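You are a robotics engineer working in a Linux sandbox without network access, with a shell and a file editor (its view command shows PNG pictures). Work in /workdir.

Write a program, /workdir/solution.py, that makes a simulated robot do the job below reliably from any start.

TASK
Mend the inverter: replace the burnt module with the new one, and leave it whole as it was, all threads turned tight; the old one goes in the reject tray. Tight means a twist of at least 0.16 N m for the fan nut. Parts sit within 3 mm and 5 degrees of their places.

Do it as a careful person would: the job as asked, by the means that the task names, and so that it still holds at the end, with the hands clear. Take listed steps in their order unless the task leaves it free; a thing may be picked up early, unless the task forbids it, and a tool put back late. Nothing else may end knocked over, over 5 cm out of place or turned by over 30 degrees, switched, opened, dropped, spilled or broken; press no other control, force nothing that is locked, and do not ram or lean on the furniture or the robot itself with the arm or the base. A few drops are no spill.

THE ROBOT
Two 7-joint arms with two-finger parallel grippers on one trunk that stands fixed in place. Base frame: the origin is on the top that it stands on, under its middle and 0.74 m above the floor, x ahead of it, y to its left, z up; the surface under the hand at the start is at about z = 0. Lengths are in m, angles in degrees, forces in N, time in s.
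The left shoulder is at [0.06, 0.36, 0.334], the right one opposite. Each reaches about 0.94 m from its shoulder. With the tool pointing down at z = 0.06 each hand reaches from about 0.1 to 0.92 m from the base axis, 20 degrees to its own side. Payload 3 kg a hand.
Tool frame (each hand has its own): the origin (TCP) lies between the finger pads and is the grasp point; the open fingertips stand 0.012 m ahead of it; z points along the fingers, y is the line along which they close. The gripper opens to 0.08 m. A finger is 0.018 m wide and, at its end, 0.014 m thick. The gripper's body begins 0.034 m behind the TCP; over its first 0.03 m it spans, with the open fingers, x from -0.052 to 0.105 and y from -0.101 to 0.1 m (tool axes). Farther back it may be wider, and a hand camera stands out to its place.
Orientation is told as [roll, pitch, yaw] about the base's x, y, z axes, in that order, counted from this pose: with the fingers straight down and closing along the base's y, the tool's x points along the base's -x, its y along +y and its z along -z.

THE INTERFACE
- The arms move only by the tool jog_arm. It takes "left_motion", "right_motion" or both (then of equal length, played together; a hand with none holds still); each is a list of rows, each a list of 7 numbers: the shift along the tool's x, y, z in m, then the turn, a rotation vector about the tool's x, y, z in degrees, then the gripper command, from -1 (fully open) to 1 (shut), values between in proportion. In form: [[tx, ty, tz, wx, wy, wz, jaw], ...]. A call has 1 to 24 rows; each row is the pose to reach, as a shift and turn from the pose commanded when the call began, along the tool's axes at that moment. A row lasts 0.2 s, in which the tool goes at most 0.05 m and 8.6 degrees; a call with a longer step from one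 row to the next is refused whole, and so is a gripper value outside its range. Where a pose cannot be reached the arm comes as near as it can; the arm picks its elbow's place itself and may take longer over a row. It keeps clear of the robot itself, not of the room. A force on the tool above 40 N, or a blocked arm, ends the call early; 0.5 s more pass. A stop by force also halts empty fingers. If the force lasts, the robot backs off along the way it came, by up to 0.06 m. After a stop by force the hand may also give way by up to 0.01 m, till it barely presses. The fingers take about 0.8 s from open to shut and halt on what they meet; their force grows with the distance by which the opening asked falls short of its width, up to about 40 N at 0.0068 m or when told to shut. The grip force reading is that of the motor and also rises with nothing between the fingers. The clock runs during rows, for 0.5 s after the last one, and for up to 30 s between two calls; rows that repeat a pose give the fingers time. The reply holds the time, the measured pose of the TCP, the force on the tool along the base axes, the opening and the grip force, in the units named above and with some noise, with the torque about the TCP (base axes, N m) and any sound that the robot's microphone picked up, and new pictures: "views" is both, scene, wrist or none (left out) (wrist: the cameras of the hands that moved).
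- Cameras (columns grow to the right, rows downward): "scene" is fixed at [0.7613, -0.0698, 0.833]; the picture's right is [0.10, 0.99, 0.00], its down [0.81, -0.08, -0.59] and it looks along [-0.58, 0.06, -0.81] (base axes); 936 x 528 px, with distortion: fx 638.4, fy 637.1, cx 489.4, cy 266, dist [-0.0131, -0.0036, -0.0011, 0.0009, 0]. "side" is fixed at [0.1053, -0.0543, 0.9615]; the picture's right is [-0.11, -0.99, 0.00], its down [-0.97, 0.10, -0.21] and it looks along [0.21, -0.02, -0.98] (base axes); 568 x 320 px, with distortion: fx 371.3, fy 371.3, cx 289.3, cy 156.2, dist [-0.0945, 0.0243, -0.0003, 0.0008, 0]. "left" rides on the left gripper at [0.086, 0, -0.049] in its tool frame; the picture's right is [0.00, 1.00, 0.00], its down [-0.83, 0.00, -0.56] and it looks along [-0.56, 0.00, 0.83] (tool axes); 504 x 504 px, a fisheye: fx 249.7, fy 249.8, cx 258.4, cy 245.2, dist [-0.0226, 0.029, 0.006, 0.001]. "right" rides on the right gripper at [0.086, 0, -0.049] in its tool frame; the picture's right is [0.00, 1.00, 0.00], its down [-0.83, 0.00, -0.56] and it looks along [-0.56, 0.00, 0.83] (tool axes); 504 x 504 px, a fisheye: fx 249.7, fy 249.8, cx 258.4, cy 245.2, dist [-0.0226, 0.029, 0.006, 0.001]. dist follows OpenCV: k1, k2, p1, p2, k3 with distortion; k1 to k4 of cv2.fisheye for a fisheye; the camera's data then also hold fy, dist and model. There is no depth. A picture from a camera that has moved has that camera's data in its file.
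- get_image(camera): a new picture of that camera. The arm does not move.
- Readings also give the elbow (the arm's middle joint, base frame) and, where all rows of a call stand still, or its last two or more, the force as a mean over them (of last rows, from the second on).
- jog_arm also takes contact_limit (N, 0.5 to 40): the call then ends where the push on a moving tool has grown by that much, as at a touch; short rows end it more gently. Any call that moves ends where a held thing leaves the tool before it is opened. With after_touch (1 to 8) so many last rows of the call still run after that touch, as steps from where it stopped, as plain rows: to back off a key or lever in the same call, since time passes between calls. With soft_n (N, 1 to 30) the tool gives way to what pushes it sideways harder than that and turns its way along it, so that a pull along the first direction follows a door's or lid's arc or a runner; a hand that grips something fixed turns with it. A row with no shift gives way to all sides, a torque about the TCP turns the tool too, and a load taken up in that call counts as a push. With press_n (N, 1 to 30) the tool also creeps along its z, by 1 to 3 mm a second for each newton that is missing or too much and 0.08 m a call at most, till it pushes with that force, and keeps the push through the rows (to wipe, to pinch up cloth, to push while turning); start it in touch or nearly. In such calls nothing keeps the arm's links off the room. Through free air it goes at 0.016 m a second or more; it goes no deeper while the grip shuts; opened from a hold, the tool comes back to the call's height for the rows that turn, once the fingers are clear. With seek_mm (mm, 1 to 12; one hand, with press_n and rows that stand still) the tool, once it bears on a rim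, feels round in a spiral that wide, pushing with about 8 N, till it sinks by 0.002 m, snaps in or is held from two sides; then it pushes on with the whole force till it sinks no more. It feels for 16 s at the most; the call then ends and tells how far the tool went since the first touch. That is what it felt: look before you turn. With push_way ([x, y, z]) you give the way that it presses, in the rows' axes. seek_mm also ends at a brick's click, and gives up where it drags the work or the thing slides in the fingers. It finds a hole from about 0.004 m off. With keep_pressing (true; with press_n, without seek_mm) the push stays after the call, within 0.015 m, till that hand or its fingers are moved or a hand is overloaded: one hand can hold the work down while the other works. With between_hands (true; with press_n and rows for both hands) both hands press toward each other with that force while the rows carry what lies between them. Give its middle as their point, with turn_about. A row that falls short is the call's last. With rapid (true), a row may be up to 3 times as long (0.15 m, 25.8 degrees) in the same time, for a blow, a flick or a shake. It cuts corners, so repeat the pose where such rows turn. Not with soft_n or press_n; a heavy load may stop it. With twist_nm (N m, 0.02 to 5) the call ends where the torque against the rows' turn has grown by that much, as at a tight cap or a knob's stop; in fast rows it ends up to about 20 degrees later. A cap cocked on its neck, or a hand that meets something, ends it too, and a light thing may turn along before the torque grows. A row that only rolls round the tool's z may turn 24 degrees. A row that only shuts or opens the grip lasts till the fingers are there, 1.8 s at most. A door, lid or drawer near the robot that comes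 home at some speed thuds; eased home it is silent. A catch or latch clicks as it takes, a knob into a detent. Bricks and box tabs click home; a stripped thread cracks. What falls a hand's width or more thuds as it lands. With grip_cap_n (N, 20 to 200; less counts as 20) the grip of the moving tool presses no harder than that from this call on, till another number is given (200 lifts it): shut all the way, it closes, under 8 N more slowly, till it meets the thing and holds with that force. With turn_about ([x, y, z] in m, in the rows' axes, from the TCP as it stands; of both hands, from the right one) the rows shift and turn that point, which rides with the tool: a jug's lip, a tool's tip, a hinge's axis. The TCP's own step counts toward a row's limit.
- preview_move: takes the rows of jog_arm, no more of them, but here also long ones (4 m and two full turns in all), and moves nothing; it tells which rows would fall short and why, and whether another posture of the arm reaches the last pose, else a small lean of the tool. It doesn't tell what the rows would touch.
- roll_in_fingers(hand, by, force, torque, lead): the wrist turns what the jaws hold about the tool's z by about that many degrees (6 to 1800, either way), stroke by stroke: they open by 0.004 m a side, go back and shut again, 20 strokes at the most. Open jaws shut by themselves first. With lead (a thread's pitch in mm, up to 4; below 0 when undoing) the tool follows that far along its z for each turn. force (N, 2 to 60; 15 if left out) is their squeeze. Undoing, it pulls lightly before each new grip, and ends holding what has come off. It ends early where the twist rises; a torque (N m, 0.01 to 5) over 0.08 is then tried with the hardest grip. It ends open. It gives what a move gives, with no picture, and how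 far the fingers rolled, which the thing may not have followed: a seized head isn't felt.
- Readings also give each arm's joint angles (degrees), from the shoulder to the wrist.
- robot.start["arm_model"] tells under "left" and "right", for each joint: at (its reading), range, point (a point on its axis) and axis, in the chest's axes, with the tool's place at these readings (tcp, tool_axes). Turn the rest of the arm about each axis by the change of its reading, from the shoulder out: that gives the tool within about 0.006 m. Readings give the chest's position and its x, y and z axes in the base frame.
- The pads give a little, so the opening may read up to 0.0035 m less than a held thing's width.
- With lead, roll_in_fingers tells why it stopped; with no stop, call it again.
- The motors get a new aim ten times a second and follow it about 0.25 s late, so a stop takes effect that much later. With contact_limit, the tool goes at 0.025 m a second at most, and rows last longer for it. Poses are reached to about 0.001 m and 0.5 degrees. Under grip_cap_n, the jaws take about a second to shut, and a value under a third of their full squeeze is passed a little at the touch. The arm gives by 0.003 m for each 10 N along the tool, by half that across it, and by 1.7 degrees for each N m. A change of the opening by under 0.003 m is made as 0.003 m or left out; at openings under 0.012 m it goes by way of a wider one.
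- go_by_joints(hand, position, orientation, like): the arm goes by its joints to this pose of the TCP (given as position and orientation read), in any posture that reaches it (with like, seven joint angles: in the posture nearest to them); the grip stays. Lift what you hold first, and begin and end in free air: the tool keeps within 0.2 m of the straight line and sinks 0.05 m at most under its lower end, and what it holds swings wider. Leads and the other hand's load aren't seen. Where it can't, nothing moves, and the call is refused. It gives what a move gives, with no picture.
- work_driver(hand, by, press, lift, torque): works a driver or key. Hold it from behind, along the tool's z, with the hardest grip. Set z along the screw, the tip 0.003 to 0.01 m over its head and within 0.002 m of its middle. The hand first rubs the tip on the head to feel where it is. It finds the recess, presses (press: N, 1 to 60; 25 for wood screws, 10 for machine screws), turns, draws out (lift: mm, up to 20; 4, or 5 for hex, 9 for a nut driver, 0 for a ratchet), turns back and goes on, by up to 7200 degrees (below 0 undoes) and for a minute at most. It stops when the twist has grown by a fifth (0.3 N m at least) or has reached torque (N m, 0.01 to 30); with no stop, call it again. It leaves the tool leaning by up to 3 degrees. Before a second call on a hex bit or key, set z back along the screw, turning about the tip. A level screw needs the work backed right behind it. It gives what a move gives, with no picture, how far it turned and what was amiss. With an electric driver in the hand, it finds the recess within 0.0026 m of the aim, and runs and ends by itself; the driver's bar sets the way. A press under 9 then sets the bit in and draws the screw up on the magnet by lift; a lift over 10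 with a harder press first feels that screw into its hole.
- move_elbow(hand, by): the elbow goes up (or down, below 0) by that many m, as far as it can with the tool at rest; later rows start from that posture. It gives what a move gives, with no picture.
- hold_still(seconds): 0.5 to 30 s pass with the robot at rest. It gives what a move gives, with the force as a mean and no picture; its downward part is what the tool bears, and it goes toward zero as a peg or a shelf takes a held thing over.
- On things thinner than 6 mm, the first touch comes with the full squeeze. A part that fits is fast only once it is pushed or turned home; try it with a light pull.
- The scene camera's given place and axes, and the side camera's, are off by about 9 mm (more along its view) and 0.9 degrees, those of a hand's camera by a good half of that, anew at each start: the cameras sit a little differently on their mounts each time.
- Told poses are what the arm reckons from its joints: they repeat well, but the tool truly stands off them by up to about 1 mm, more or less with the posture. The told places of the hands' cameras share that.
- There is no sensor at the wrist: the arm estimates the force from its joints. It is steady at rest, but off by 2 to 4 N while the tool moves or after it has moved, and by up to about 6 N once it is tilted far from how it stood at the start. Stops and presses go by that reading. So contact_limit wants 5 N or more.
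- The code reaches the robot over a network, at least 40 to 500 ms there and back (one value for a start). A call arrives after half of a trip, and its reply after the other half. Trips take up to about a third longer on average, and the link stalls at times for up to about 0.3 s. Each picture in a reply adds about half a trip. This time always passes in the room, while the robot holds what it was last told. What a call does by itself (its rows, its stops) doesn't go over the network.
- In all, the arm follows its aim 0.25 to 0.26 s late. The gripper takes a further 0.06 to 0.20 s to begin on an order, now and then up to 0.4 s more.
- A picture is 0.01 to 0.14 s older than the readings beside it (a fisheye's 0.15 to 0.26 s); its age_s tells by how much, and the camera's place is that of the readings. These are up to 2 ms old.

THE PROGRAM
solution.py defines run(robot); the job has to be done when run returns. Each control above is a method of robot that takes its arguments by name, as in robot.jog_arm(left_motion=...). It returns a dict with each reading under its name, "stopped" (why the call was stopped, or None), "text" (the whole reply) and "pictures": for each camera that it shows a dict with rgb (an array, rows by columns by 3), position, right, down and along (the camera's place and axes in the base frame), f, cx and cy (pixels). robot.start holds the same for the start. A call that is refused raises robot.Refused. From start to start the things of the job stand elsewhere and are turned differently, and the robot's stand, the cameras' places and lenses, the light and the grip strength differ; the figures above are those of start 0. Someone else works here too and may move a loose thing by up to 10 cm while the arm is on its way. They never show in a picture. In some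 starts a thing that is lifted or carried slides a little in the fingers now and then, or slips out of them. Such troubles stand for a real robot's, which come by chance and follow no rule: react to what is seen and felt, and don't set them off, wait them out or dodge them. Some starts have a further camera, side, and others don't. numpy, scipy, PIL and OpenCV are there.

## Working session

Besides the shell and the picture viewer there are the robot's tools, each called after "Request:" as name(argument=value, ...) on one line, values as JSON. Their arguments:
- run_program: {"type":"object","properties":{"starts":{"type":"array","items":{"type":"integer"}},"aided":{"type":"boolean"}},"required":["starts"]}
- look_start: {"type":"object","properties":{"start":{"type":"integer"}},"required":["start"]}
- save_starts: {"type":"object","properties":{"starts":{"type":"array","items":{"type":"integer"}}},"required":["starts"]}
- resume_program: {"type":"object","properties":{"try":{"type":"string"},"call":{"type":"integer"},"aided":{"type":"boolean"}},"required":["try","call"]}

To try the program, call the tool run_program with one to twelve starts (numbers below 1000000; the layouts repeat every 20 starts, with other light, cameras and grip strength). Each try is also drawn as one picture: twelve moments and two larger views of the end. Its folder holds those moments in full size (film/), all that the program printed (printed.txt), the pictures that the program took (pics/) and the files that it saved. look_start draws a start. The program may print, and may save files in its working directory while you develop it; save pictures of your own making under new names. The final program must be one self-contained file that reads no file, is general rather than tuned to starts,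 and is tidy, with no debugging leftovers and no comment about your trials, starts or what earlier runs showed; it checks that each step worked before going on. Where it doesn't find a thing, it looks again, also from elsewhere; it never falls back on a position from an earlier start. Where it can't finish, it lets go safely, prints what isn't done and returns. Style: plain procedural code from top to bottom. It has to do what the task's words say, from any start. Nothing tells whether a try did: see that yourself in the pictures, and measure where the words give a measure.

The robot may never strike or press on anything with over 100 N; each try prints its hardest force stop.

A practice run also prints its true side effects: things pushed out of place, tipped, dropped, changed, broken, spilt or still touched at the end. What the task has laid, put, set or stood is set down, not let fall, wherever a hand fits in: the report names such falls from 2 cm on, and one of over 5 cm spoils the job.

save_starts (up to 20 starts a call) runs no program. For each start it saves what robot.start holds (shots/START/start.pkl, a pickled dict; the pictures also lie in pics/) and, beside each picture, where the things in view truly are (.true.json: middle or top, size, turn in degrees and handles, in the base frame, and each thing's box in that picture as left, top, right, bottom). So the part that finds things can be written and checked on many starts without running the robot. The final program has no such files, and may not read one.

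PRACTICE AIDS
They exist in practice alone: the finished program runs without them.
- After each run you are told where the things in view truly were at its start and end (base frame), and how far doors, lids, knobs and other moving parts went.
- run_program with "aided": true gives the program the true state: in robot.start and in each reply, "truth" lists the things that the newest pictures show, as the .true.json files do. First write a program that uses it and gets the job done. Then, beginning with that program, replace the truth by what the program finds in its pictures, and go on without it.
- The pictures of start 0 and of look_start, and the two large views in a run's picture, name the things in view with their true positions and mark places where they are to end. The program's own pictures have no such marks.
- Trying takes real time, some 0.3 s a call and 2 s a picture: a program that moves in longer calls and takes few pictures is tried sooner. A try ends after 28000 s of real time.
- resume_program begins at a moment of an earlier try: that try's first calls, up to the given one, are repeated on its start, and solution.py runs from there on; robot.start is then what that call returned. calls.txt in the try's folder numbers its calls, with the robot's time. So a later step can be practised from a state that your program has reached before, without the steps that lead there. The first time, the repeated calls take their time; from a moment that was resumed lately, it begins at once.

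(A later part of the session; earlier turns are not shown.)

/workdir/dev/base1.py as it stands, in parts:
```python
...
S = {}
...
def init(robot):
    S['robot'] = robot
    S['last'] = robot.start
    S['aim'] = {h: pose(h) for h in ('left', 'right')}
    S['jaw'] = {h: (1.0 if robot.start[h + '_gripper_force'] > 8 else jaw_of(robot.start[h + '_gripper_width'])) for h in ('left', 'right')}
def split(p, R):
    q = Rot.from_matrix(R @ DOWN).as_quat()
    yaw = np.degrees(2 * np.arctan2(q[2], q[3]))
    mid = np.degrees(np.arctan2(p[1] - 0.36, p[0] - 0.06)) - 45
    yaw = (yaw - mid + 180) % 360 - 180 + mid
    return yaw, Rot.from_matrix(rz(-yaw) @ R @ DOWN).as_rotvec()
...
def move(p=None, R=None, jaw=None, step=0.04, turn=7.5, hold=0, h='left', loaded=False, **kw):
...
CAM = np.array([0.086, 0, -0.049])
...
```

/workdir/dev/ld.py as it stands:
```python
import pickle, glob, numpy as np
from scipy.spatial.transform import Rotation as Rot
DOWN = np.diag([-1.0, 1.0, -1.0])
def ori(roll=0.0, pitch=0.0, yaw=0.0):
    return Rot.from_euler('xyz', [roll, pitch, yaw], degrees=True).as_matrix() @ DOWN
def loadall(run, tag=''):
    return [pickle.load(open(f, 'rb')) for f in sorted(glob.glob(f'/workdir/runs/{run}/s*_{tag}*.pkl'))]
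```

View /workdir/view/a.png

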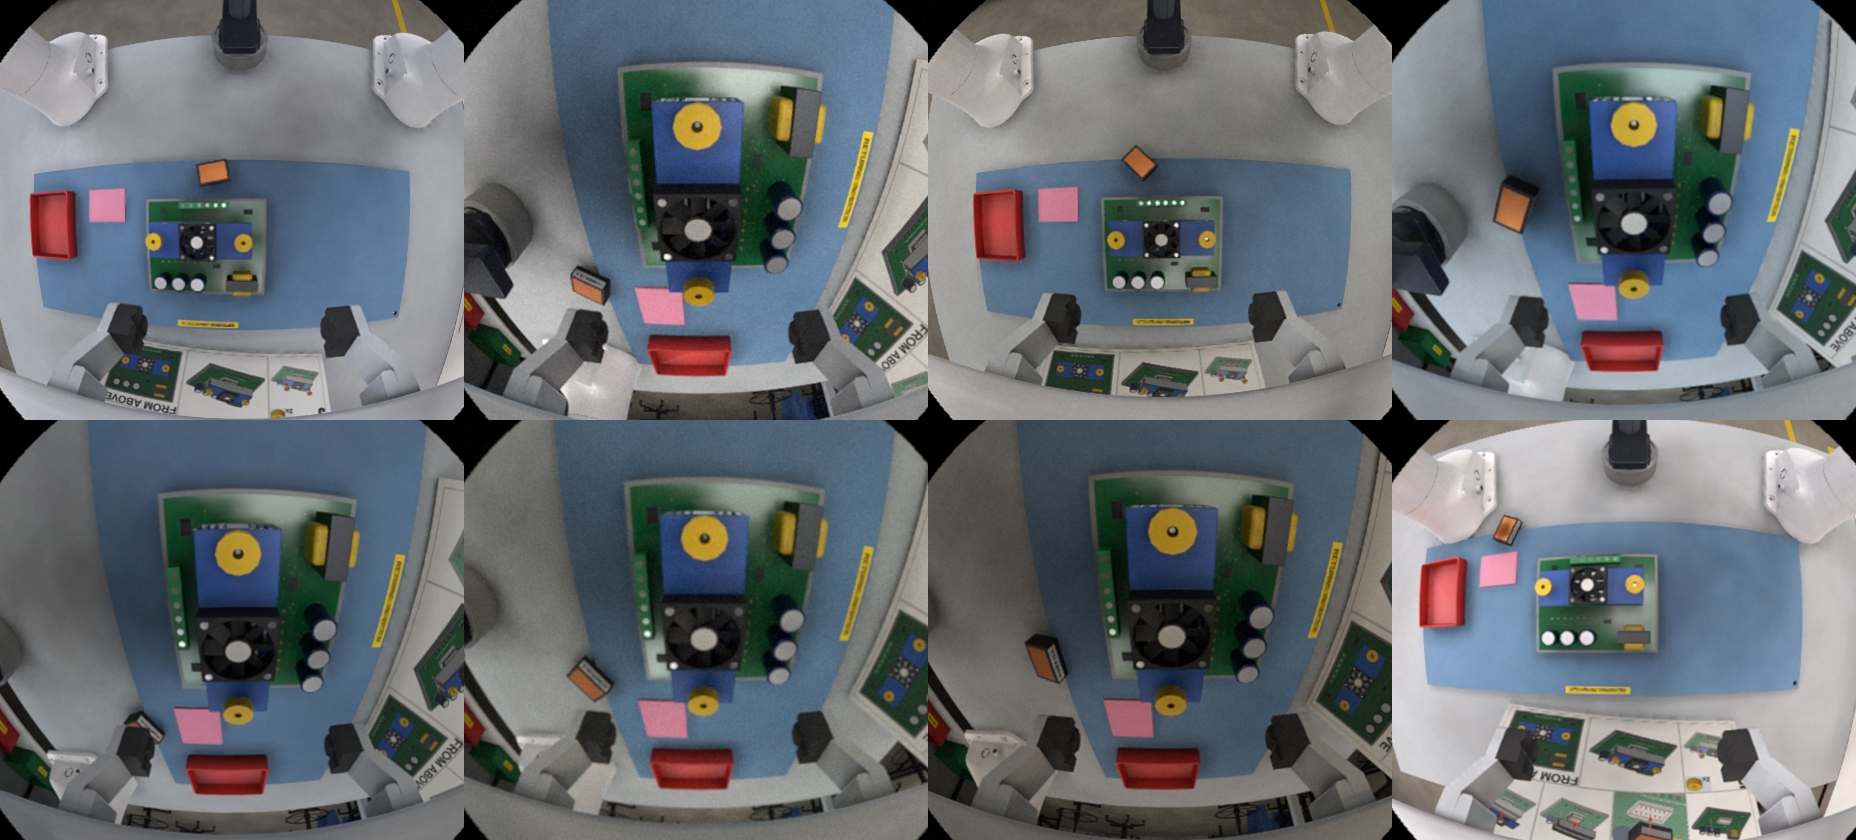

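```bash
cd /workdir; python3 - <<'EOF'
import sys; sys.path.insert(0,'dev')
from ld import *
o=[]
for s in range(20):
    d=pickle.load(open(f'shots/{s}/start.pkl','rb')); c=d['pictures']['left']
    o.append(ori(*d['left_orientation']).T@(c['position']-d['left_position']))
print(np.mean(o,0).round(5),np.std(o,0).round(5))
for run in ('009_start1','009_start10','009_start12'):
  for d in loadall(run)[:12:2]:
    c=d['pic']; r=d['last']; R=ori(*r['left_orientation'])
    print(run,(1000*(R.T@(c['position']-r['left_position'])-[0.086,0,-0.049])).round(1), end='; ')
  print()
EOF
cat > dev/ex8.py <<'EOF'

def run(robot):
    init(robot)
    def rep(r, tag):
        c = r['pictures']['left']; l = S['last']
        R = ori(*l['left_orientation'])
        print(tag, l['time_s'], l['left_position'], l['left_orientation'], (1000 * (R.T @ (c['position'] - l['left_position']) - CAM)).round(1), c['position'], c['right'])
    for p, R in (([0.35, 0.1, 0.2], ori(0, 0, -90)), ([0.35, 0.0, 0.2], ori(0, 0, -180))):
        rep(move(p, R, hold=1, views='wrist'), 'm')
        rep(robot.get_image(camera='left'), 'g')
        rep(robot.get_image(camera='left'), 'g')
        for k in range(3): rep(move(views='wrist'), 's')
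EOF
cat dev/base1.py dev/ex8.py > solution.py
```

```text
[ 8.612e-02  3.000e-05 -4.875e-02] [0.00051 0.00061 0.00015]
009_start1 [ 0.6 -0.1  0.5]; 009_start1 [-0.3 -0.9  0.4]; 009_start1 [-0.8  0.6  0.1]; 009_start1 [ 0.6 -0.3  0.4]; 009_start1 [ 0.5 -0.   0.9]; 009_start1 [-0.3 -0.9  0.6]; 
009_start10 [0.2 0.5 0.6]; 009_start10 [ 0.8 -0.6  0.4]; 009_start10 [-0.3 -0.1 -0.1]; 009_start10 [0.4 0.2 0.3]; 009_start10 [0.5 0.3 0.5]; 009_start10 [ 0.4 -0.6  0.1]; 
009_start12 [-0.2 -0.8  0.3]; 009_start12 [-0.8 -0.1  0.3]; 009_start12 [0.2 0.5 0.3]; 009_start12 [-0.2 -0.6  0.4]; 009_start12 [-0.1 -0.8  0.6]; 009_start12 [-1.  -0.1  0.1]; 
```

Request:
run_program(starts=[0], aided=true)

```text
start 0: the program ran to its end; ended at 15 s after 12 calls; force stops 0; side effects: none; picture: runs/010_start0/film.png
truly, at the start (base frame, m): finned heat sink middle [0.304, 0.045, 0.06], turned -90.0 degrees; fan bracket middle [0.304, 0.045, 0.084], turned -90.0 degrees; new module middle [0.272, -0.096, 0.021], turned -20.0 degrees; fan nut middle [0.304, 0.107, 0.085], turned -90.0 degrees; fan nut middle [0.304, -0.017, 0.085], turned -90.0 degrees; burnt module middle [0.304, 0.045, 0.035], turned -90.0 degrees; reject tray top [0.287, -0.27, 0.012], turned -90.0 degrees; inverter leaflet middle [0.615, 0.004, 0.133], turned -94.0 degrees; inverter chassis middle [0.322, 0.045, 0.047], turned -90.0 degrees; repair kit board middle [0.327, 0.045, 0.006], turned -90.0 degrees; reject tray middle [0.287, -0.27, 0.023], turned -90.0 degrees
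truly, at the end (base frame, m): finned heat sink middle [0.304, 0.045, 0.06], turned -90.0 degrees; fan bracket middle [0.304, 0.045, 0.084], turned -90.0 degrees; new module middle [0.272, -0.096, 0.021], turned -20.0 degrees; fan nut middle [0.304, 0.107, 0.085], turned -90.0 degrees; fan nut middle [0.304, -0.017, 0.085], turned -90.0 degrees; burnt module middle [0.304, 0.045, 0.035], turned -90.0 degrees; reject tray top [0.287, -0.27, 0.012], turned -90.0 degrees; inverter chassis middle [0.322, 0.045, 0.047], turned -90.0 degrees; repair kit board middle [0.327, 0.045, 0.006], turned -90.0 degrees; inverter leaflet middle [0.615, 0.004, 0.133], turned -94.0 degrees; reject tray middle [0.287, -0.27, 0.023], turned -90.0 degrees
m 3.5 [0.3497, 0.1005, 0.2002] [-0.2, 0.1, -90.0] [-0.2 -1.   0.2] [0.3489 0.1862 0.2492] [ 1.0e+00  7.0e-04 -4.1e-03]
g 3.5 [0.3497, 0.1005, 0.2002] [-0.2, 0.1, -90.0] [-0.1 -1.   0.1] [0.3489 0.1863 0.2493] [ 1.      0.0022 -0.0045]
g 3.5 [0.3497, 0.1005, 0.2002] [-0.2, 0.1, -90.0] [-0.1 -1.   0.1] [0.3489 0.1863 0.2493] [ 1.      0.0026 -0.0045]
s 5.2 [0.3498, 0.1005, 0.2003] [-0.2, 0.0, -89.9] [-0.2 -0.9  0. ] [0.3489 0.1863 0.2493] [ 1.      0.0025 -0.0045]
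s 6.3 [0.3498, 0.1005, 0.2003] [-0.2, 0.0, -89.9] [-0.2 -0.9  0. ] [0.3489 0.1863 0.2493] [ 1.      0.0025 -0.0045]
s 7.3 [0.3498, 0.1005, 0.2003] [-0.2, 0.0, -89.9] [-0.2 -0.9  0. ] [0.3489 0.1863 0.2493] [ 1.      0.0025 -0.0045]
m 10.8 [0.3496, -0.0005, 0.1994] [-0.1, -0.2, -180.0] [-0.7  0.   0.1] [ 0.4351 -0.0006  0.248 ] [ 9.0e-04 -1.0e+00 -2.3e-03]
g 10.8 [0.3496, -0.0005, 0.1994] [-0.1, -0.2, -180.0] [-0.6 -0.3  0. ] [ 4.352e-01 -3.000e-04  2.481e-01] [ 0.0025 -1.     -0.0018]
g 10.8 [0.3496, -0.0005, 0.1994] [-0.1, -0.2, -180.0] [-0.6 -0.3  0. ] [ 4.352e-01 -3.000e-04  2.481e-01] [ 0.0027 -1.     -0.0018]
s 12.6 [0.3497, -0.0004, 0.1995] [-0.1, -0.2, -179.9] [-0.7 -0.   0.2] [ 4.352e-01 -3.000e-04  2.480e-01] [ 0.0026 -1.     -0.0018]
s 13.6 [0.3497, -0.0004, 0.1995] [-0.1, -0.2, -179.9] [-0.7 -0.   0.1] [ 4.352e-01 -3.000e-04  2.481e-01] [ 0.0026 -1.     -0.0018]
s 14.7 [0.3497, -0.0004, 0.1995] [-0.1, -0.2, -179.9] [-0.7 -0.   0.2] [ 4.352e-01 -3.000e-04  2.480e-01] [ 0.0026 -1.     -0.0018]
```

```bash
cd /workdir; ls; ls dev runs view; cat dev/base1.py
```

```text
dev
pics
runs
shots
solution.py
start0
view
dev:
base0.py
base1.py
cam.py
ex1.py
ex2.py
ex3.py
ex4.py
ex5.py
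ex6.py
ex7.py
ex8.py
kin.py
ld.py
mont.py

runs:
002_start0
003_start0
004_start0
004_start17
005_start0
006_start0
007_start0
008_start0
009_start1
009_start10
009_start12
009_start14
009_start16
009_start17
009_start2
009_start5
010_start0

view:
a.png
b.png
m0.png
m1.png
import numpy as np, cv2, json, pickle
from scipy.spatial.transform import Rotation as Rot

DOWN = np.diag([-1.0, 1.0, -1.0])
S = {}
class Trouble(Exception): pass

def ori(roll=0.0, pitch=0.0, yaw=0.0):
    return Rot.from_euler('xyz', [roll, pitch, yaw], degrees=True).as_matrix() @ DOWN
def rz(a):
    return Rot.from_euler('z', a, degrees=True).as_matrix()
def pose(h='left'):
    r = S['last']
    return np.array(r[h + '_position'], float), ori(*r[h + '_orientation'])
def jaw_of(w):
    return float(np.clip(1 - 2 * w / 0.08, -1, 1))
def init(robot):
    S['robot'] = robot
    S['last'] = robot.start
    S['aim'] = {h: pose(h) for h in ('left', 'right')}
    S['jaw'] = {h: (1.0 if robot.start[h + '_gripper_force'] > 8 else jaw_of(robot.start[h + '_gripper_width'])) for h in ('left', 'right')}
def split(p, R):
    q = Rot.from_matrix(R @ DOWN).as_quat()
    yaw = np.degrees(2 * np.arctan2(q[2], q[3]))
    mid = np.degrees(np.arctan2(p[1] - 0.36, p[0] - 0.06)) - 45
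    yaw = (yaw - mid + 180) % 360 - 180 + mid
    return yaw, Rot.from_matrix(rz(-yaw) @ R @ DOWN).as_rotvec()
def way_to(p0, Ra, p, R, step, turn, h='left'):
    (y0, t0), (y1, t1) = split(p0, Ra), split(p, R)
    if h != 'left': y1 = y0 + (y1 - y0 + 180) % 360 - 180
    ang = np.hypot(y1 - y0, np.degrees(np.linalg.norm(t1 - t0)))
    n = int(max(1, np.ceil(np.linalg.norm(p - p0) / step), np.ceil(ang / turn)))
    return [(p0 + (p - p0) * s, rz(y0 + (y1 - y0) * s) @ Rot.from_rotvec(t0 + (t1 - t0) * s).as_matrix() @ DOWN) for s in np.arange(1, n + 1) / n]
def rows_of(way, h='left'):
    pc, Rc = S['aim'][h]
    return [[float(v) for v in np.r_[Rc.T @ (q - pc), Rot.from_matrix(Rc.T @ Q).as_rotvec(degrees=True), S['jaw'][h]]] for q, Q in way]
def move(p=None, R=None, jaw=None, step=0.04, turn=7.5, hold=0, h='left', loaded=False, **kw):
    p0, Ra = S['aim'][h]
    p = p0 if p is None else np.array(p, float)
    R = Ra if R is None else R
    if jaw is not None: S['jaw'][h] = jaw
    way = way_to(p0, Ra, p, R, step, turn, h)
    way += [way[-1]] * hold
    while way:
        part, way = way[:24], way[24:]
        r = S['last'] = S['robot'].jog_arm(**{h + '_motion': rows_of(part, h)}, **kw)
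        q, Q = pose(h)
        if 'press_n' in kw or 'soft_n' in kw:
            S['aim'][h] = (q, Q); return r
        if r['stopped']:
            d = (p - p0) / max(1e-9, np.linalg.norm(p - p0))
            if 'contact_limit' in kw and 'as was asked' in r['stopped']:
                S['aim'][h] = (p0 + d * ((q - p0) @ d), R); return r
            print(r['text']); raise Trouble(r['stopped'])
        S['aim'][h] = part[-1]
        if not loaded and np.linalg.norm(q - part[-1][0]) > 0.005:
            print(r['text']); raise Trouble('fell short')
    if not loaded and 'contact_limit' not in kw and np.linalg.norm(p - p0) > 0.01:
        S['aim'][h] = (p + 0.3 * (q - p), R)
    return r
def rows_call(rows, h='left', **kw):
    pc, Rc = S['aim'][h]
    r = S['last'] = S['robot'].jog_arm(**{h + '_motion': [[float(v) for v in row] for row in rows]}, **kw)
    S['jaw'][h] = rows[-1][6]
    if r['stopped'] or 'press_n' in kw or 'soft_n' in kw:
        S['aim'][h] = pose(h)
    else:
        S['aim'][h] = (pc + Rc @ np.array(rows[-1][:3]), Rc @ Rot.from_rotvec(rows[-1][3:6], degrees=True).as_matrix())
    return r
def spin(deg, jaw, dz=0.0, each=23.5):
    n = int(np.ceil(abs(deg) / each))
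    return [[0, 0, dz, 0, 0, deg * (i + 1) / n, jaw] for i in range(n)]
def grip(jaw, h='left', **kw):
    return rows_call([[0, 0, 0, 0, 0, 0, jaw]], h, **kw)
def short(tag, h='left'):
    r = S['last']
    d = (np.array(r[h + '_position']) - S['aim'][h][0]) * 1000
    print(tag, 't=%.1f' % r['time_s'], r[h + '_position'], 'd', d.round(1), r[h + '_orientation'], 'F', r[h + '_force'], 'T', r[h + '_ft_torque'][2], 'w', r[h + '_gripper_width'], r[h + '_gripper_force'], np.round(r[h + '_joint angles']).astype(int).tolist(), 'STOP' if r['stopped'] else '', [l[:150] for l in r['text'].split('\n') if not l.startswith(('left', 'right', 'chest', 'time_s', 'stopped in'))] or '')
N = [0]
def snap(tag='', h='left'):
    r = S['robot'].get_image(camera=h)
    N[0] += 1
    with open('s%03d_%s.pkl' % (N[0], tag), 'wb') as f: pickle.dump({'pic': r['pictures'][h], 'last': {k: v for k, v in S['last'].items() if k != 'pictures'}, 'r': {k: v for k, v in r.items() if k != 'pictures'}}, f)
    return r
def tr(r, name):
    print('   truth', [(t['name'], t.get('centre'), t['yaw'], t.get('tilt')) for t in r.get('truth', []) if any(n in t['name'] for n in name.split())])
def down(z, limit=5, h='left'):
    p = S['aim'][h][0]
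    return move([p[0], p[1], z], contact_limit=limit, step=0.002, h=h)
def up(z, h='left', **kw):
    p = S['aim'][h][0]
    return move([p[0], p[1], z], h=h, **kw)
CAM = np.array([0.086, 0, -0.049])
CAMDIR = np.array([-0.56, 0, 0.83]) / np.hypot(0.56, 0.83)
def view_pose(target, dist, R):
    return np.array(target) - R @ CAMDIR * dist - R @ CAM
def posture(p, R):
    q1 = -np.degrees(np.arctan2(p[1] - 0.36, p[0] - 0.06))
    return [float(q1), 10.0, 0.0, 145.0, 0.0, 25.0, float(split(p, R)[0] + q1)]
def goj(p, R):
    p = np.array(p, float)
    e = Rot.from_matrix(R @ DOWN).as_euler('xyz', degrees=True)
    S['last'] = S['robot'].go_by_joints(hand='left', position=[float(v) for v in p], orientation=[float(v) for v in e], like=posture(p, R))
    S['aim']['left'] = (p, R)
def preview(poses):
    r = S['robot'].preview_move(left_motion=rows_of(poses))
    print('   preview', [l[:300] for l in r['text'].split('\n') if not l.startswith(('left_', 'right_', 'chest', 'time_s'))], [k for k in r if not k.startswith(('left_', 'right_', 'chest'))])
```

```bash
cd /workdir; cat dev/ex6.py; cat dev/ex7.py; cat dev/cam.py dev/ld.py dev/mont.py
```

```text
def probe(cx, cy, ztop, zlow, offs):
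    for dx, dy in offs:
        move([cx + dx, cy + dy, ztop], hold=1)
        down(zlow); short('probe %.1f %.1f' % (dx * 1000, dy * 1000))
        up(ztop, step=0.005, loaded=True)

def run(robot):
    init(robot)
    cx, cy = 0.3025, 0.044
    h = 'right'
    move([0.42, -0.14, 0.12], ori(0, 0, 0), h=h); up(0.04, h); down(0.025, h=h); short('burnt down', h)
    grip(jaw_of(0.05), h); up(0.3, h); move([0.30, -0.62, 0.40], h=h); short('parked', h)
    M = ori(0, 0, -199)
    D = ori(0, 0, -90)
    move([0.36, 0.1, 0.2], D)
    move([0.272, -0.095, 0.14], M, jaw=jaw_of(0.056), hold=1); short('over new'); snap('new')
    move([0.272, -0.095, 0.07], hold=1); snap('new')
    move([0.272, -0.095, 0.033], step=0.01, contact_limit=6); short('at new'); snap('new')
    grip(1); short('new'); snap('newheld')
    up(0.12, hold=1); tr(snap('newheld'), 'new')
    move([cx, cy, 0.12], D, hold=1); tr(snap('newheld'), 'new')
    move([cx, cy, 0.062], hold=1, step=0.01); short('over socket'); tr(snap('newheld'), 'new')
    probe(cx, cy, 0.060, 0.049, [(0.003, 0), (0.002, 0), (0.001, 0), (-0.001, 0), (-0.002, 0), (0, 0.002), (0, -0.002)])
    move([cx, cy, 0.060], hold=1)
    down(0.04); short('touch'); tr(snap('newheld'), 'new')
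    for k in range(9):
        r = move(S['aim']['left'][0] - [0, 0, 0.001], hold=1, loaded=True); short('push')
        if 'click' in r['text']: break
    tr(snap('newheld'), 'new')
    grip(jaw_of(0.046)); short('open')
    up(0.08, hold=1); tr(snap('seated'), 'new chassis')
    up(0.12, hold=1); snap('seated')
    move([0.294, 0.244, 0.12], D, jaw=jaw_of(0.066), hold=1); snap('sink')
    up(0.07, hold=1); snap('sink')
    up(0.035, step=0.01); grip(1); short('sink'); snap('sinkheld')
    up(0.125)
    move([cx, cy, 0.125], hold=1); snap('sinkheld')
    up(0.116, hold=1); short('over'); tr(snap('sinkheld'), 'sink')
    probe(cx, cy, 0.116, 0.106, [(0.003, 0), (0.002, 0), (0.001, 0), (-0.001, 0), (-0.002, 0), (0, 0.002), (0, 0.001), (0, -0.001), (0, -0.002)])
    move([cx, cy, 0.116], hold=1)
    down(0.066); short('sink down'); tr(snap('sinkheld'), 'sink')

def run(robot):
    init(robot)
    T = {t['name']: t for t in robot.start['truth'] if 'centre' in t}
    cx, cy = T['fan bracket']['centre'][:2]
    p = pose('right')[0]
    move([p[0] - 0.05, min(p[1], -0.3), 0.40], h='right'); move([0.30, -0.62, 0.40], h='right'); short('parked', 'right')
    up(0.36)
    goj([0.36, 0.0, 0.33], ori(0, 30, 0)); short('goj'); move(hold=1); snap('over')
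    move([0.36, -0.2, 0.33], hold=1); short('over2'); snap('over')
    goj([cx, cy, 0.17], ori(0, 0, -90)); short('goj'); move(hold=1); snap('cal')
    for yaw, z in ((-150, 0.15), (-210, 0.17), (-90, 0.135), (-30, 0.15), (30, 0.17)):
        move([cx, cy, z], ori(0, 0, yaw), hold=1); snap('cal')
    short('yaws')
    for R in (ori(0, 28, 0), ori(20, 10, -45), ori(-20, 10, -90), ori(0, 28, -90)):
        move(view_pose([cx + 0.01, cy, 0.07], 0.19, R), R, hold=1); short('tilt'); snap('cal')
    move([cx, cy, 0.16], ori(0, 0, -90))
    tx, ty = cx - 0.017, cy - 0.315
    move([tx, ty + 0.015, 0.14], ori(0, 0, -90), hold=1); short('tray'); snap('tray')
    preview([(np.array([tx, ty + 0.015, z]), ori(0, 0, -90)) for z in (0.1, 0.06, 0.035)])
    m = T['new module']; mx, my = m['centre'][:2]
    goj([max(mx, 0.2), my, 0.17], ori(0, 0, -90)); short('goj'); move(hold=1); tr(snap('new'), 'new')
    for k in range(4):
        R = ori(0, 0, m['yaw'] + 90 * k)
        way = way_to(*S['aim']['left'], np.array([mx, my, 0.15]), R, 0.1, 30) + [(np.array([mx, my, z]), R) for z in (0.11, 0.09, 0.07, 0.05, 0.03)]
        print(round(split(way[-1][0], R)[0]), len(way)); preview(way)
    for yaw in (-180, -135, -45):
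        move([max(mx, 0.2), my, 0.13], ori(0, 0, yaw), hold=1); tr(snap('new'), 'new')
    short('end')
import numpy as np, json, cv2
def loadpic(path):
    c = json.load(open(path[:-4] + '.json'))
    c = {k: (np.array(v) if isinstance(v, list) else v) for k, v in c.items()}
    c['rgb'] = cv2.imread(path)[:, :, ::-1].copy()
    return c
def ray(c, uv):
    uv = np.array(uv, float).reshape(-1, 2)
    x = (uv[:, 0] - c['cx']) / c['f']; y = (uv[:, 1] - c['cy']) / c['fy']
    rd = np.hypot(x, y); th = rd.copy(); k = c['dist']
    for _ in range(10):
        t2 = th * th
        th = rd / (1 + t2 * (k[0] + t2 * (k[1] + t2 * (k[2] + t2 * k[3]))))
    s = np.sin(th) / np.maximum(rd, 1e-9)
    return np.outer(x * s, c['right']) + np.outer(y * s, c['down']) + np.outer(np.cos(th), c['along'])
def hit(c, uv, axis, val):
    d = ray(c, uv); t = (val - c['position'][axis]) / d[:, axis]
    return c['position'] + d * t[:, None]
def proj(c, P):
    q = (np.array(P, float).reshape(-1, 3) - c['position']) @ np.array([c['right'], c['down'], c['along']]).T
    r = np.hypot(q[:, 0], q[:, 1]); th = np.arctan2(r, q[:, 2]); k = c['dist']; t2 = th * th
    s = th * (1 + t2 * (k[0] + t2 * (k[1] + t2 * (k[2] + t2 * k[3])))) / np.maximum(r, 1e-9)
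    return np.c_[c['cx'] + c['f'] * q[:, 0] * s, c['cy'] + c['fy'] * q[:, 1] * s]
def ortho(c, o, a, b, na, nb, res):
    i, j = np.meshgrid(np.arange(na), np.arange(nb))
    P = np.array(o) + (i.ravel()[:, None] * np.array(a) + j.ravel()[:, None] * np.array(b)) * res
    uv = proj(c, P).astype(np.float32).reshape(nb, na, 2)
    return cv2.remap(c['rgb'], uv[..., 0], uv[..., 1], cv2.INTER_CUBIC)
def grid(im, step):
    im = im.copy()
    for k in range(0, im.shape[1], step): im[::4, k] = (255, 0, 0)
    for k in range(0, im.shape[0], step): im[k, ::4] = (255, 0, 0)
    return im
import pickle, glob, numpy as np
from scipy.spatial.transform import Rotation as Rot
DOWN = np.diag([-1.0, 1.0, -1.0])
def ori(roll=0.0, pitch=0.0, yaw=0.0):
    return Rot.from_euler('xyz', [roll, pitch, yaw], degrees=True).as_matrix() @ DOWN
def loadall(run, tag=''):
    return [pickle.load(open(f, 'rb')) for f in sorted(glob.glob(f'/workdir/runs/{run}/s*_{tag}*.pkl'))]
import sys
from PIL import Image
# usage: mont.py out cols scale [crop l,t,r,b] files...
out, cols, sc = sys.argv[1], int(sys.argv[2]), float(sys.argv[3])
fs = sys.argv[4:]
crop = None
if ',' in fs[0]:
    crop = tuple(int(v) for v in fs[0].split(',')); fs = fs[1:]
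ims = [Image.open(f).convert('RGB') for f in fs]
if crop: ims = [i.crop(crop) for i in ims]
ims = [i.resize((int(i.width*sc), int(i.height*sc)), Image.LANCZOS) for i in ims]
w = max(i.width for i in ims); h = max(i.height for i in ims)
W = Image.new('RGB', (w*min(cols,len(ims)), h*((len(ims)+cols-1)//cols)))
for j, im in enumerate(ims): W.paste(im, ((j % cols)*w, (j//cols)*h))
W.save(out)
```

```bash
cd /workdir; cat > dev/dump.py <<'E'
import sys, numpy as np, cv2
sys.path.insert(0,'/workdir/dev')
from ld import *
run, tag, out, cols = sys.argv[1], sys.argv[2], sys.argv[3], int(sys.argv[4])
L = loadall(run, tag if tag!='-' else '')
if len(sys.argv)>5: L=[L[int(i)] for i in sys.argv[5].split(',')]
ims=[l['pic']['rgb'] for l in L]
while len(ims)%cols: ims.append(ims[0]*0)
W=np.vstack([np.hstack(ims[i:i+cols]) for i in range(0,len(ims),cols)])
cv2.imwrite(out,W[:,:,::-1])
E
python3 dev/dump.py 009_start1 - view/a.png 4 0,1,2,3,4,5,8,9,10,11,12,13; python3 -c "
import sys; sys.path.insert(0,'dev')
from ld import *
l=loadall('009_start1')[2]
print({k:(v if k!='rgb' else v.shape) for k,v in l['pic'].items()})
print(l['r'].keys()); print(l['r'].get('truth'))
print(l['last']['text'])
"; cat runs/009_start1/printed.txt | head -40
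```

```text
{'position': array([0.3528, 0.031 , 0.2188]), 'right': array([ 1.    , -0.001 ,  0.0045]), 'down': array([-0.0034, -0.8277,  0.5612]), 'along': array([ 0.0032, -0.5612, -0.8277]), 'f': 249.7, 'cx': 258.4, 'cy': 245.2, 'fy': 249.8, 'dist': array([-0.0226,  0.029 ,  0.006 ,  0.001 ]), 'model': 'fisheye', 'age_s': 0.21, 'rgb': (504, 504, 3)}
dict_keys(['stopped', 'text', 'taken', 'truth'])
[{'name': 'finned heat sink', 'centre': [0.354, -0.055, 0.06], 'size': [0.148, 0.05, 0.03], 'yaw': -90.0, 'tilt': 0, 'foot_top_z': [0.045, 0.075]}, {'name': 'fan bracket', 'centre': [0.354, -0.055, 0.084], 'size': [0.148, 0.05, 0.018], 'yaw': -90.0, 'tilt': 0, 'foot_top_z': [0.075, 0.093]}, {'name': 'new module', 'centre': [0.251, -0.041, 0.018], 'size': [0.05, 0.036, 0.02], 'yaw': 100.0, 'tilt': 0, 'foot_top_z': [0.008, 0.028]}, {'name': 'fan nut', 'centre': [0.354, 0.007, 0.085], 'size': [0.024, 0.024, 0.014], 'yaw': -90.0, 'tilt': 0, 'foot_top_z': [0.078, 0.092]}, {'name': 'fan nut', 'centre': [0.354, -0.117, 0.085], 'size': [0.024, 0.024, 0.014], 'yaw': -90.0, 'tilt': 0, 'foot_top_z': [0.078, 0.092]}, {'name': 'burnt module', 'centre': [0.354, -0.055, 0.035], 'size': [0.05, 0.036, 0.02], 'yaw': -90.0, 'tilt': 0, 'foot_top_z': [0.025, 0.045]}, {'name': 'reject tray', 'top': [0.337, -0.37, 0.012], 'size': [0.098, 0.118], 'yaw': -90.0}, {'name': 'inverter chassis', 'centre': [0.372, -0.055, 0.047], 'size': [0.2, 0.16, 0.077], 'yaw': -90.0, 'tilt': 0, 'foot_top_z': [0.008, 0.085]}, {'name': 'repair kit board', 'centre': [0.377, -0.055, 0.006], 'size': [0.78, 0.3, 0.012], 'yaw': -90.0, 'tilt': 0, 'foot_top_z': [0.0, 0.012]}, {'name': 'inverter leaflet', 'centre': [0.671, -0.05, 0.133], 'size': [0.42, 0.193, 0.265], 'yaw': -94.0, 'tilt': 0, 'foot_top_z': [0.0, 0.265]}, {'name':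 'reject tray', 'centre': [0.337, -0.37, 0.023], 'size': [0.11, 0.13, 0.03], 'yaw': -90.0, 'tilt': 0, 'foot_top_z': [0.008, 0.038]}]
time_s: 14.0
left_position: [0.3538, -0.0546, 0.1701]
left_orientation: [0.3, 0.1, -90.1]
left_force: [1.8, 0.5, 0.2]
left_mean force: [1.87, 0.46, 0.21]
left_ft_torque: [-0.14, 0.18, 0.08]
left_gripper_width: 0.08
left_gripper_force: 0.0
left_joint angles: [49.0, 7.8, 5.7, 135.6, -1.7, 36.6, -34.1]
left_elbow: [0.1352, 0.2609, 0.6358]
right_position: [0.3001, -0.6193, 0.4001]
right_orientation: [-0.1, 0.0, 0.0]
right_force: [0.4, 0.9, 0.9]
right_mean force: [0.38, 0.99, 0.87]
right_ft_torque: [-0.07, 0.02, 0.0]
right_gripper_width: 0.08
right_gripper_force: 0.0
right_joint angles: [-13.8, -42.5, -26.6, 142.9, -18.1, 77.0, -29.8]
right_elbow: [-0.103, -0.358, 0.6169]
left joints allow a turn about the tool's z of: [180.0, -160.0]
chest position: [0.0002, 0.0, 0.3341]
chest axes: [[1.0, 0.0, 0.0], [0.0, 1.0, 0.0], [0.0, 0.0, 1.0]]
parked t=4.0 [0.2999, -0.6195, 0.4001] d [-0.1  0.3  0.1] [-0.1, 0.0, 0.0] F [-0.6, 0.9, -0.9] T 0.06 w 0.08 0.1 [-14, -42, -27, 143, -18, 77, -30]  
goj t=6.8 [0.3592, 0.0001, 0.3297] d [-0.8  0.1 -0.3] [0.0, 29.9, 0.1] F [4.2, -0.1, 0.1] T 0.02 w 0.08 0.1 [27, 0, 15, 118, 20, 86, 36]  
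over2 t=9.9 [0.3595, -0.1999, 0.3292] d [-0.4  0.1 -0.6] [0.0, 30.1, 0.1] F [3.3, 2.0, 0.8] T 0.18 w 0.08 0.0 [38, 28, 21, 82, 16, 88, 56]  
goj t=13.0 [0.3538, -0.0545, 0.1702] d [-0.2  0.5  0.2] [0.3, 0.0, -90.2] F [1.9, 0.5, 0.2] T 0.09 w 0.08 0.0 [49, 8, 6, 136, -2, 36, -34]  
yaws t=29.2 [0.3536, -0.0548, 0.1697] d [-0.3  0.1 -0.2] [0.0, 0.1, 29.9] F [2.9, 0.4, -0.2] T -0.02 w 0.08 0.0 [64, 8, -9, 136, 2, 37, 83]  
tilt t=31.4 [0.3972, -0.055, 0.1754] d [0.1 0.  0.1] [-0.3, 28.2, -0.3] F [4.5, 1.2, 0.6] T 0.13 w 0.08 0.0 [52, 21, -8, 114, 24, 69, 31]  
tilt t=34.1 [0.3358, -0.0802, 0.174] d [-0.3 -0.4  0. ] [19.9, 10.1, -45.2] F [1.9, 1.1, 0.5] T 0.05 w 0.08 0.0 [67, 16, -4, 121, -17, 60, 26]  
tilt t=36.7 [0.4016, -0.0528, 0.1741] d [ 0.3 -0.   0.1] [-20.3, 9.9, -90.0] F [2.8, 1.0, 0.3] T 0.17 w 0.08 0.2 [49, 21, -1, 112, 10, 68, -46]  
tilt t=38.5 [0.3642, -0.0876, 0.1756] d [0.1 0.3 0.2] [0.1, 28.0, -89.8] F [2.1, 2.2, 0.9] T 0.04 w 0.08 0.0 [62, 24, -2, 108, -13, 73, -23]  
tray t=42.6 [0.3365, -0.3544, 0.1393] d [-0.3  0.4 -0.5] [0.0, 0.1, -90.2] F [2.5, 1.2, -0.3] T 0.02 w 0.08 0.1 [67, 53, 3, 66, -3, 61, -20]  
   preview ['every row is in reach'] ['stopped', 'text', 'every row is in reach', 'truth', 'pictures']
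goj t=46.1 [0.2512, -0.0415, 0.1699] d [ 0.2 -0.5 -0.1] [-0.2, 0.1, -90.1] F [2.8, 0.4, -0.2] T 0.06 w 0.08 0.1 [61, -1, 4, 148, 0, 34, -26]  
   truth [('new module', [0.251, -0.041, 0.018], 100.0, 0)]
-260 11
   preview ['every row is in reach'] ['stopped', 'text', 'every row is in reach', 'truth', 'pictures']
-170 8
   preview ['every row is in reach'] ['stopped', 'text', 'every row is in reach', 'truth', 'pictures']
-80 6
   preview ['every row is in reach'] ['stopped', 'text', 'every row is in reach', 'truth', 'pictures']
10 9
   preview ['every row is in reach'] ['stopped', 'text', 'every row is in reach', 'truth', 'pictures']
   truth [('new module', [0.251, -0.041, 0.018], 100.0, 0)]
   truth [('new module', [0.251, -0.041, 0.018], 100.0, 0)]
   truth [('new module', [0.251, -0.041, 0.018], 100.0, 0)]
end t=56.9 [0.2512, -0.0407, 0.13] d [0.2 0.3 0. ] [-0.1, -0.1, -45.1] F [2.8, 0.8, -0.4] T -0.04 w 0.08 0.0 [62, 5, 2, 148, 0, 27, 20]  
```

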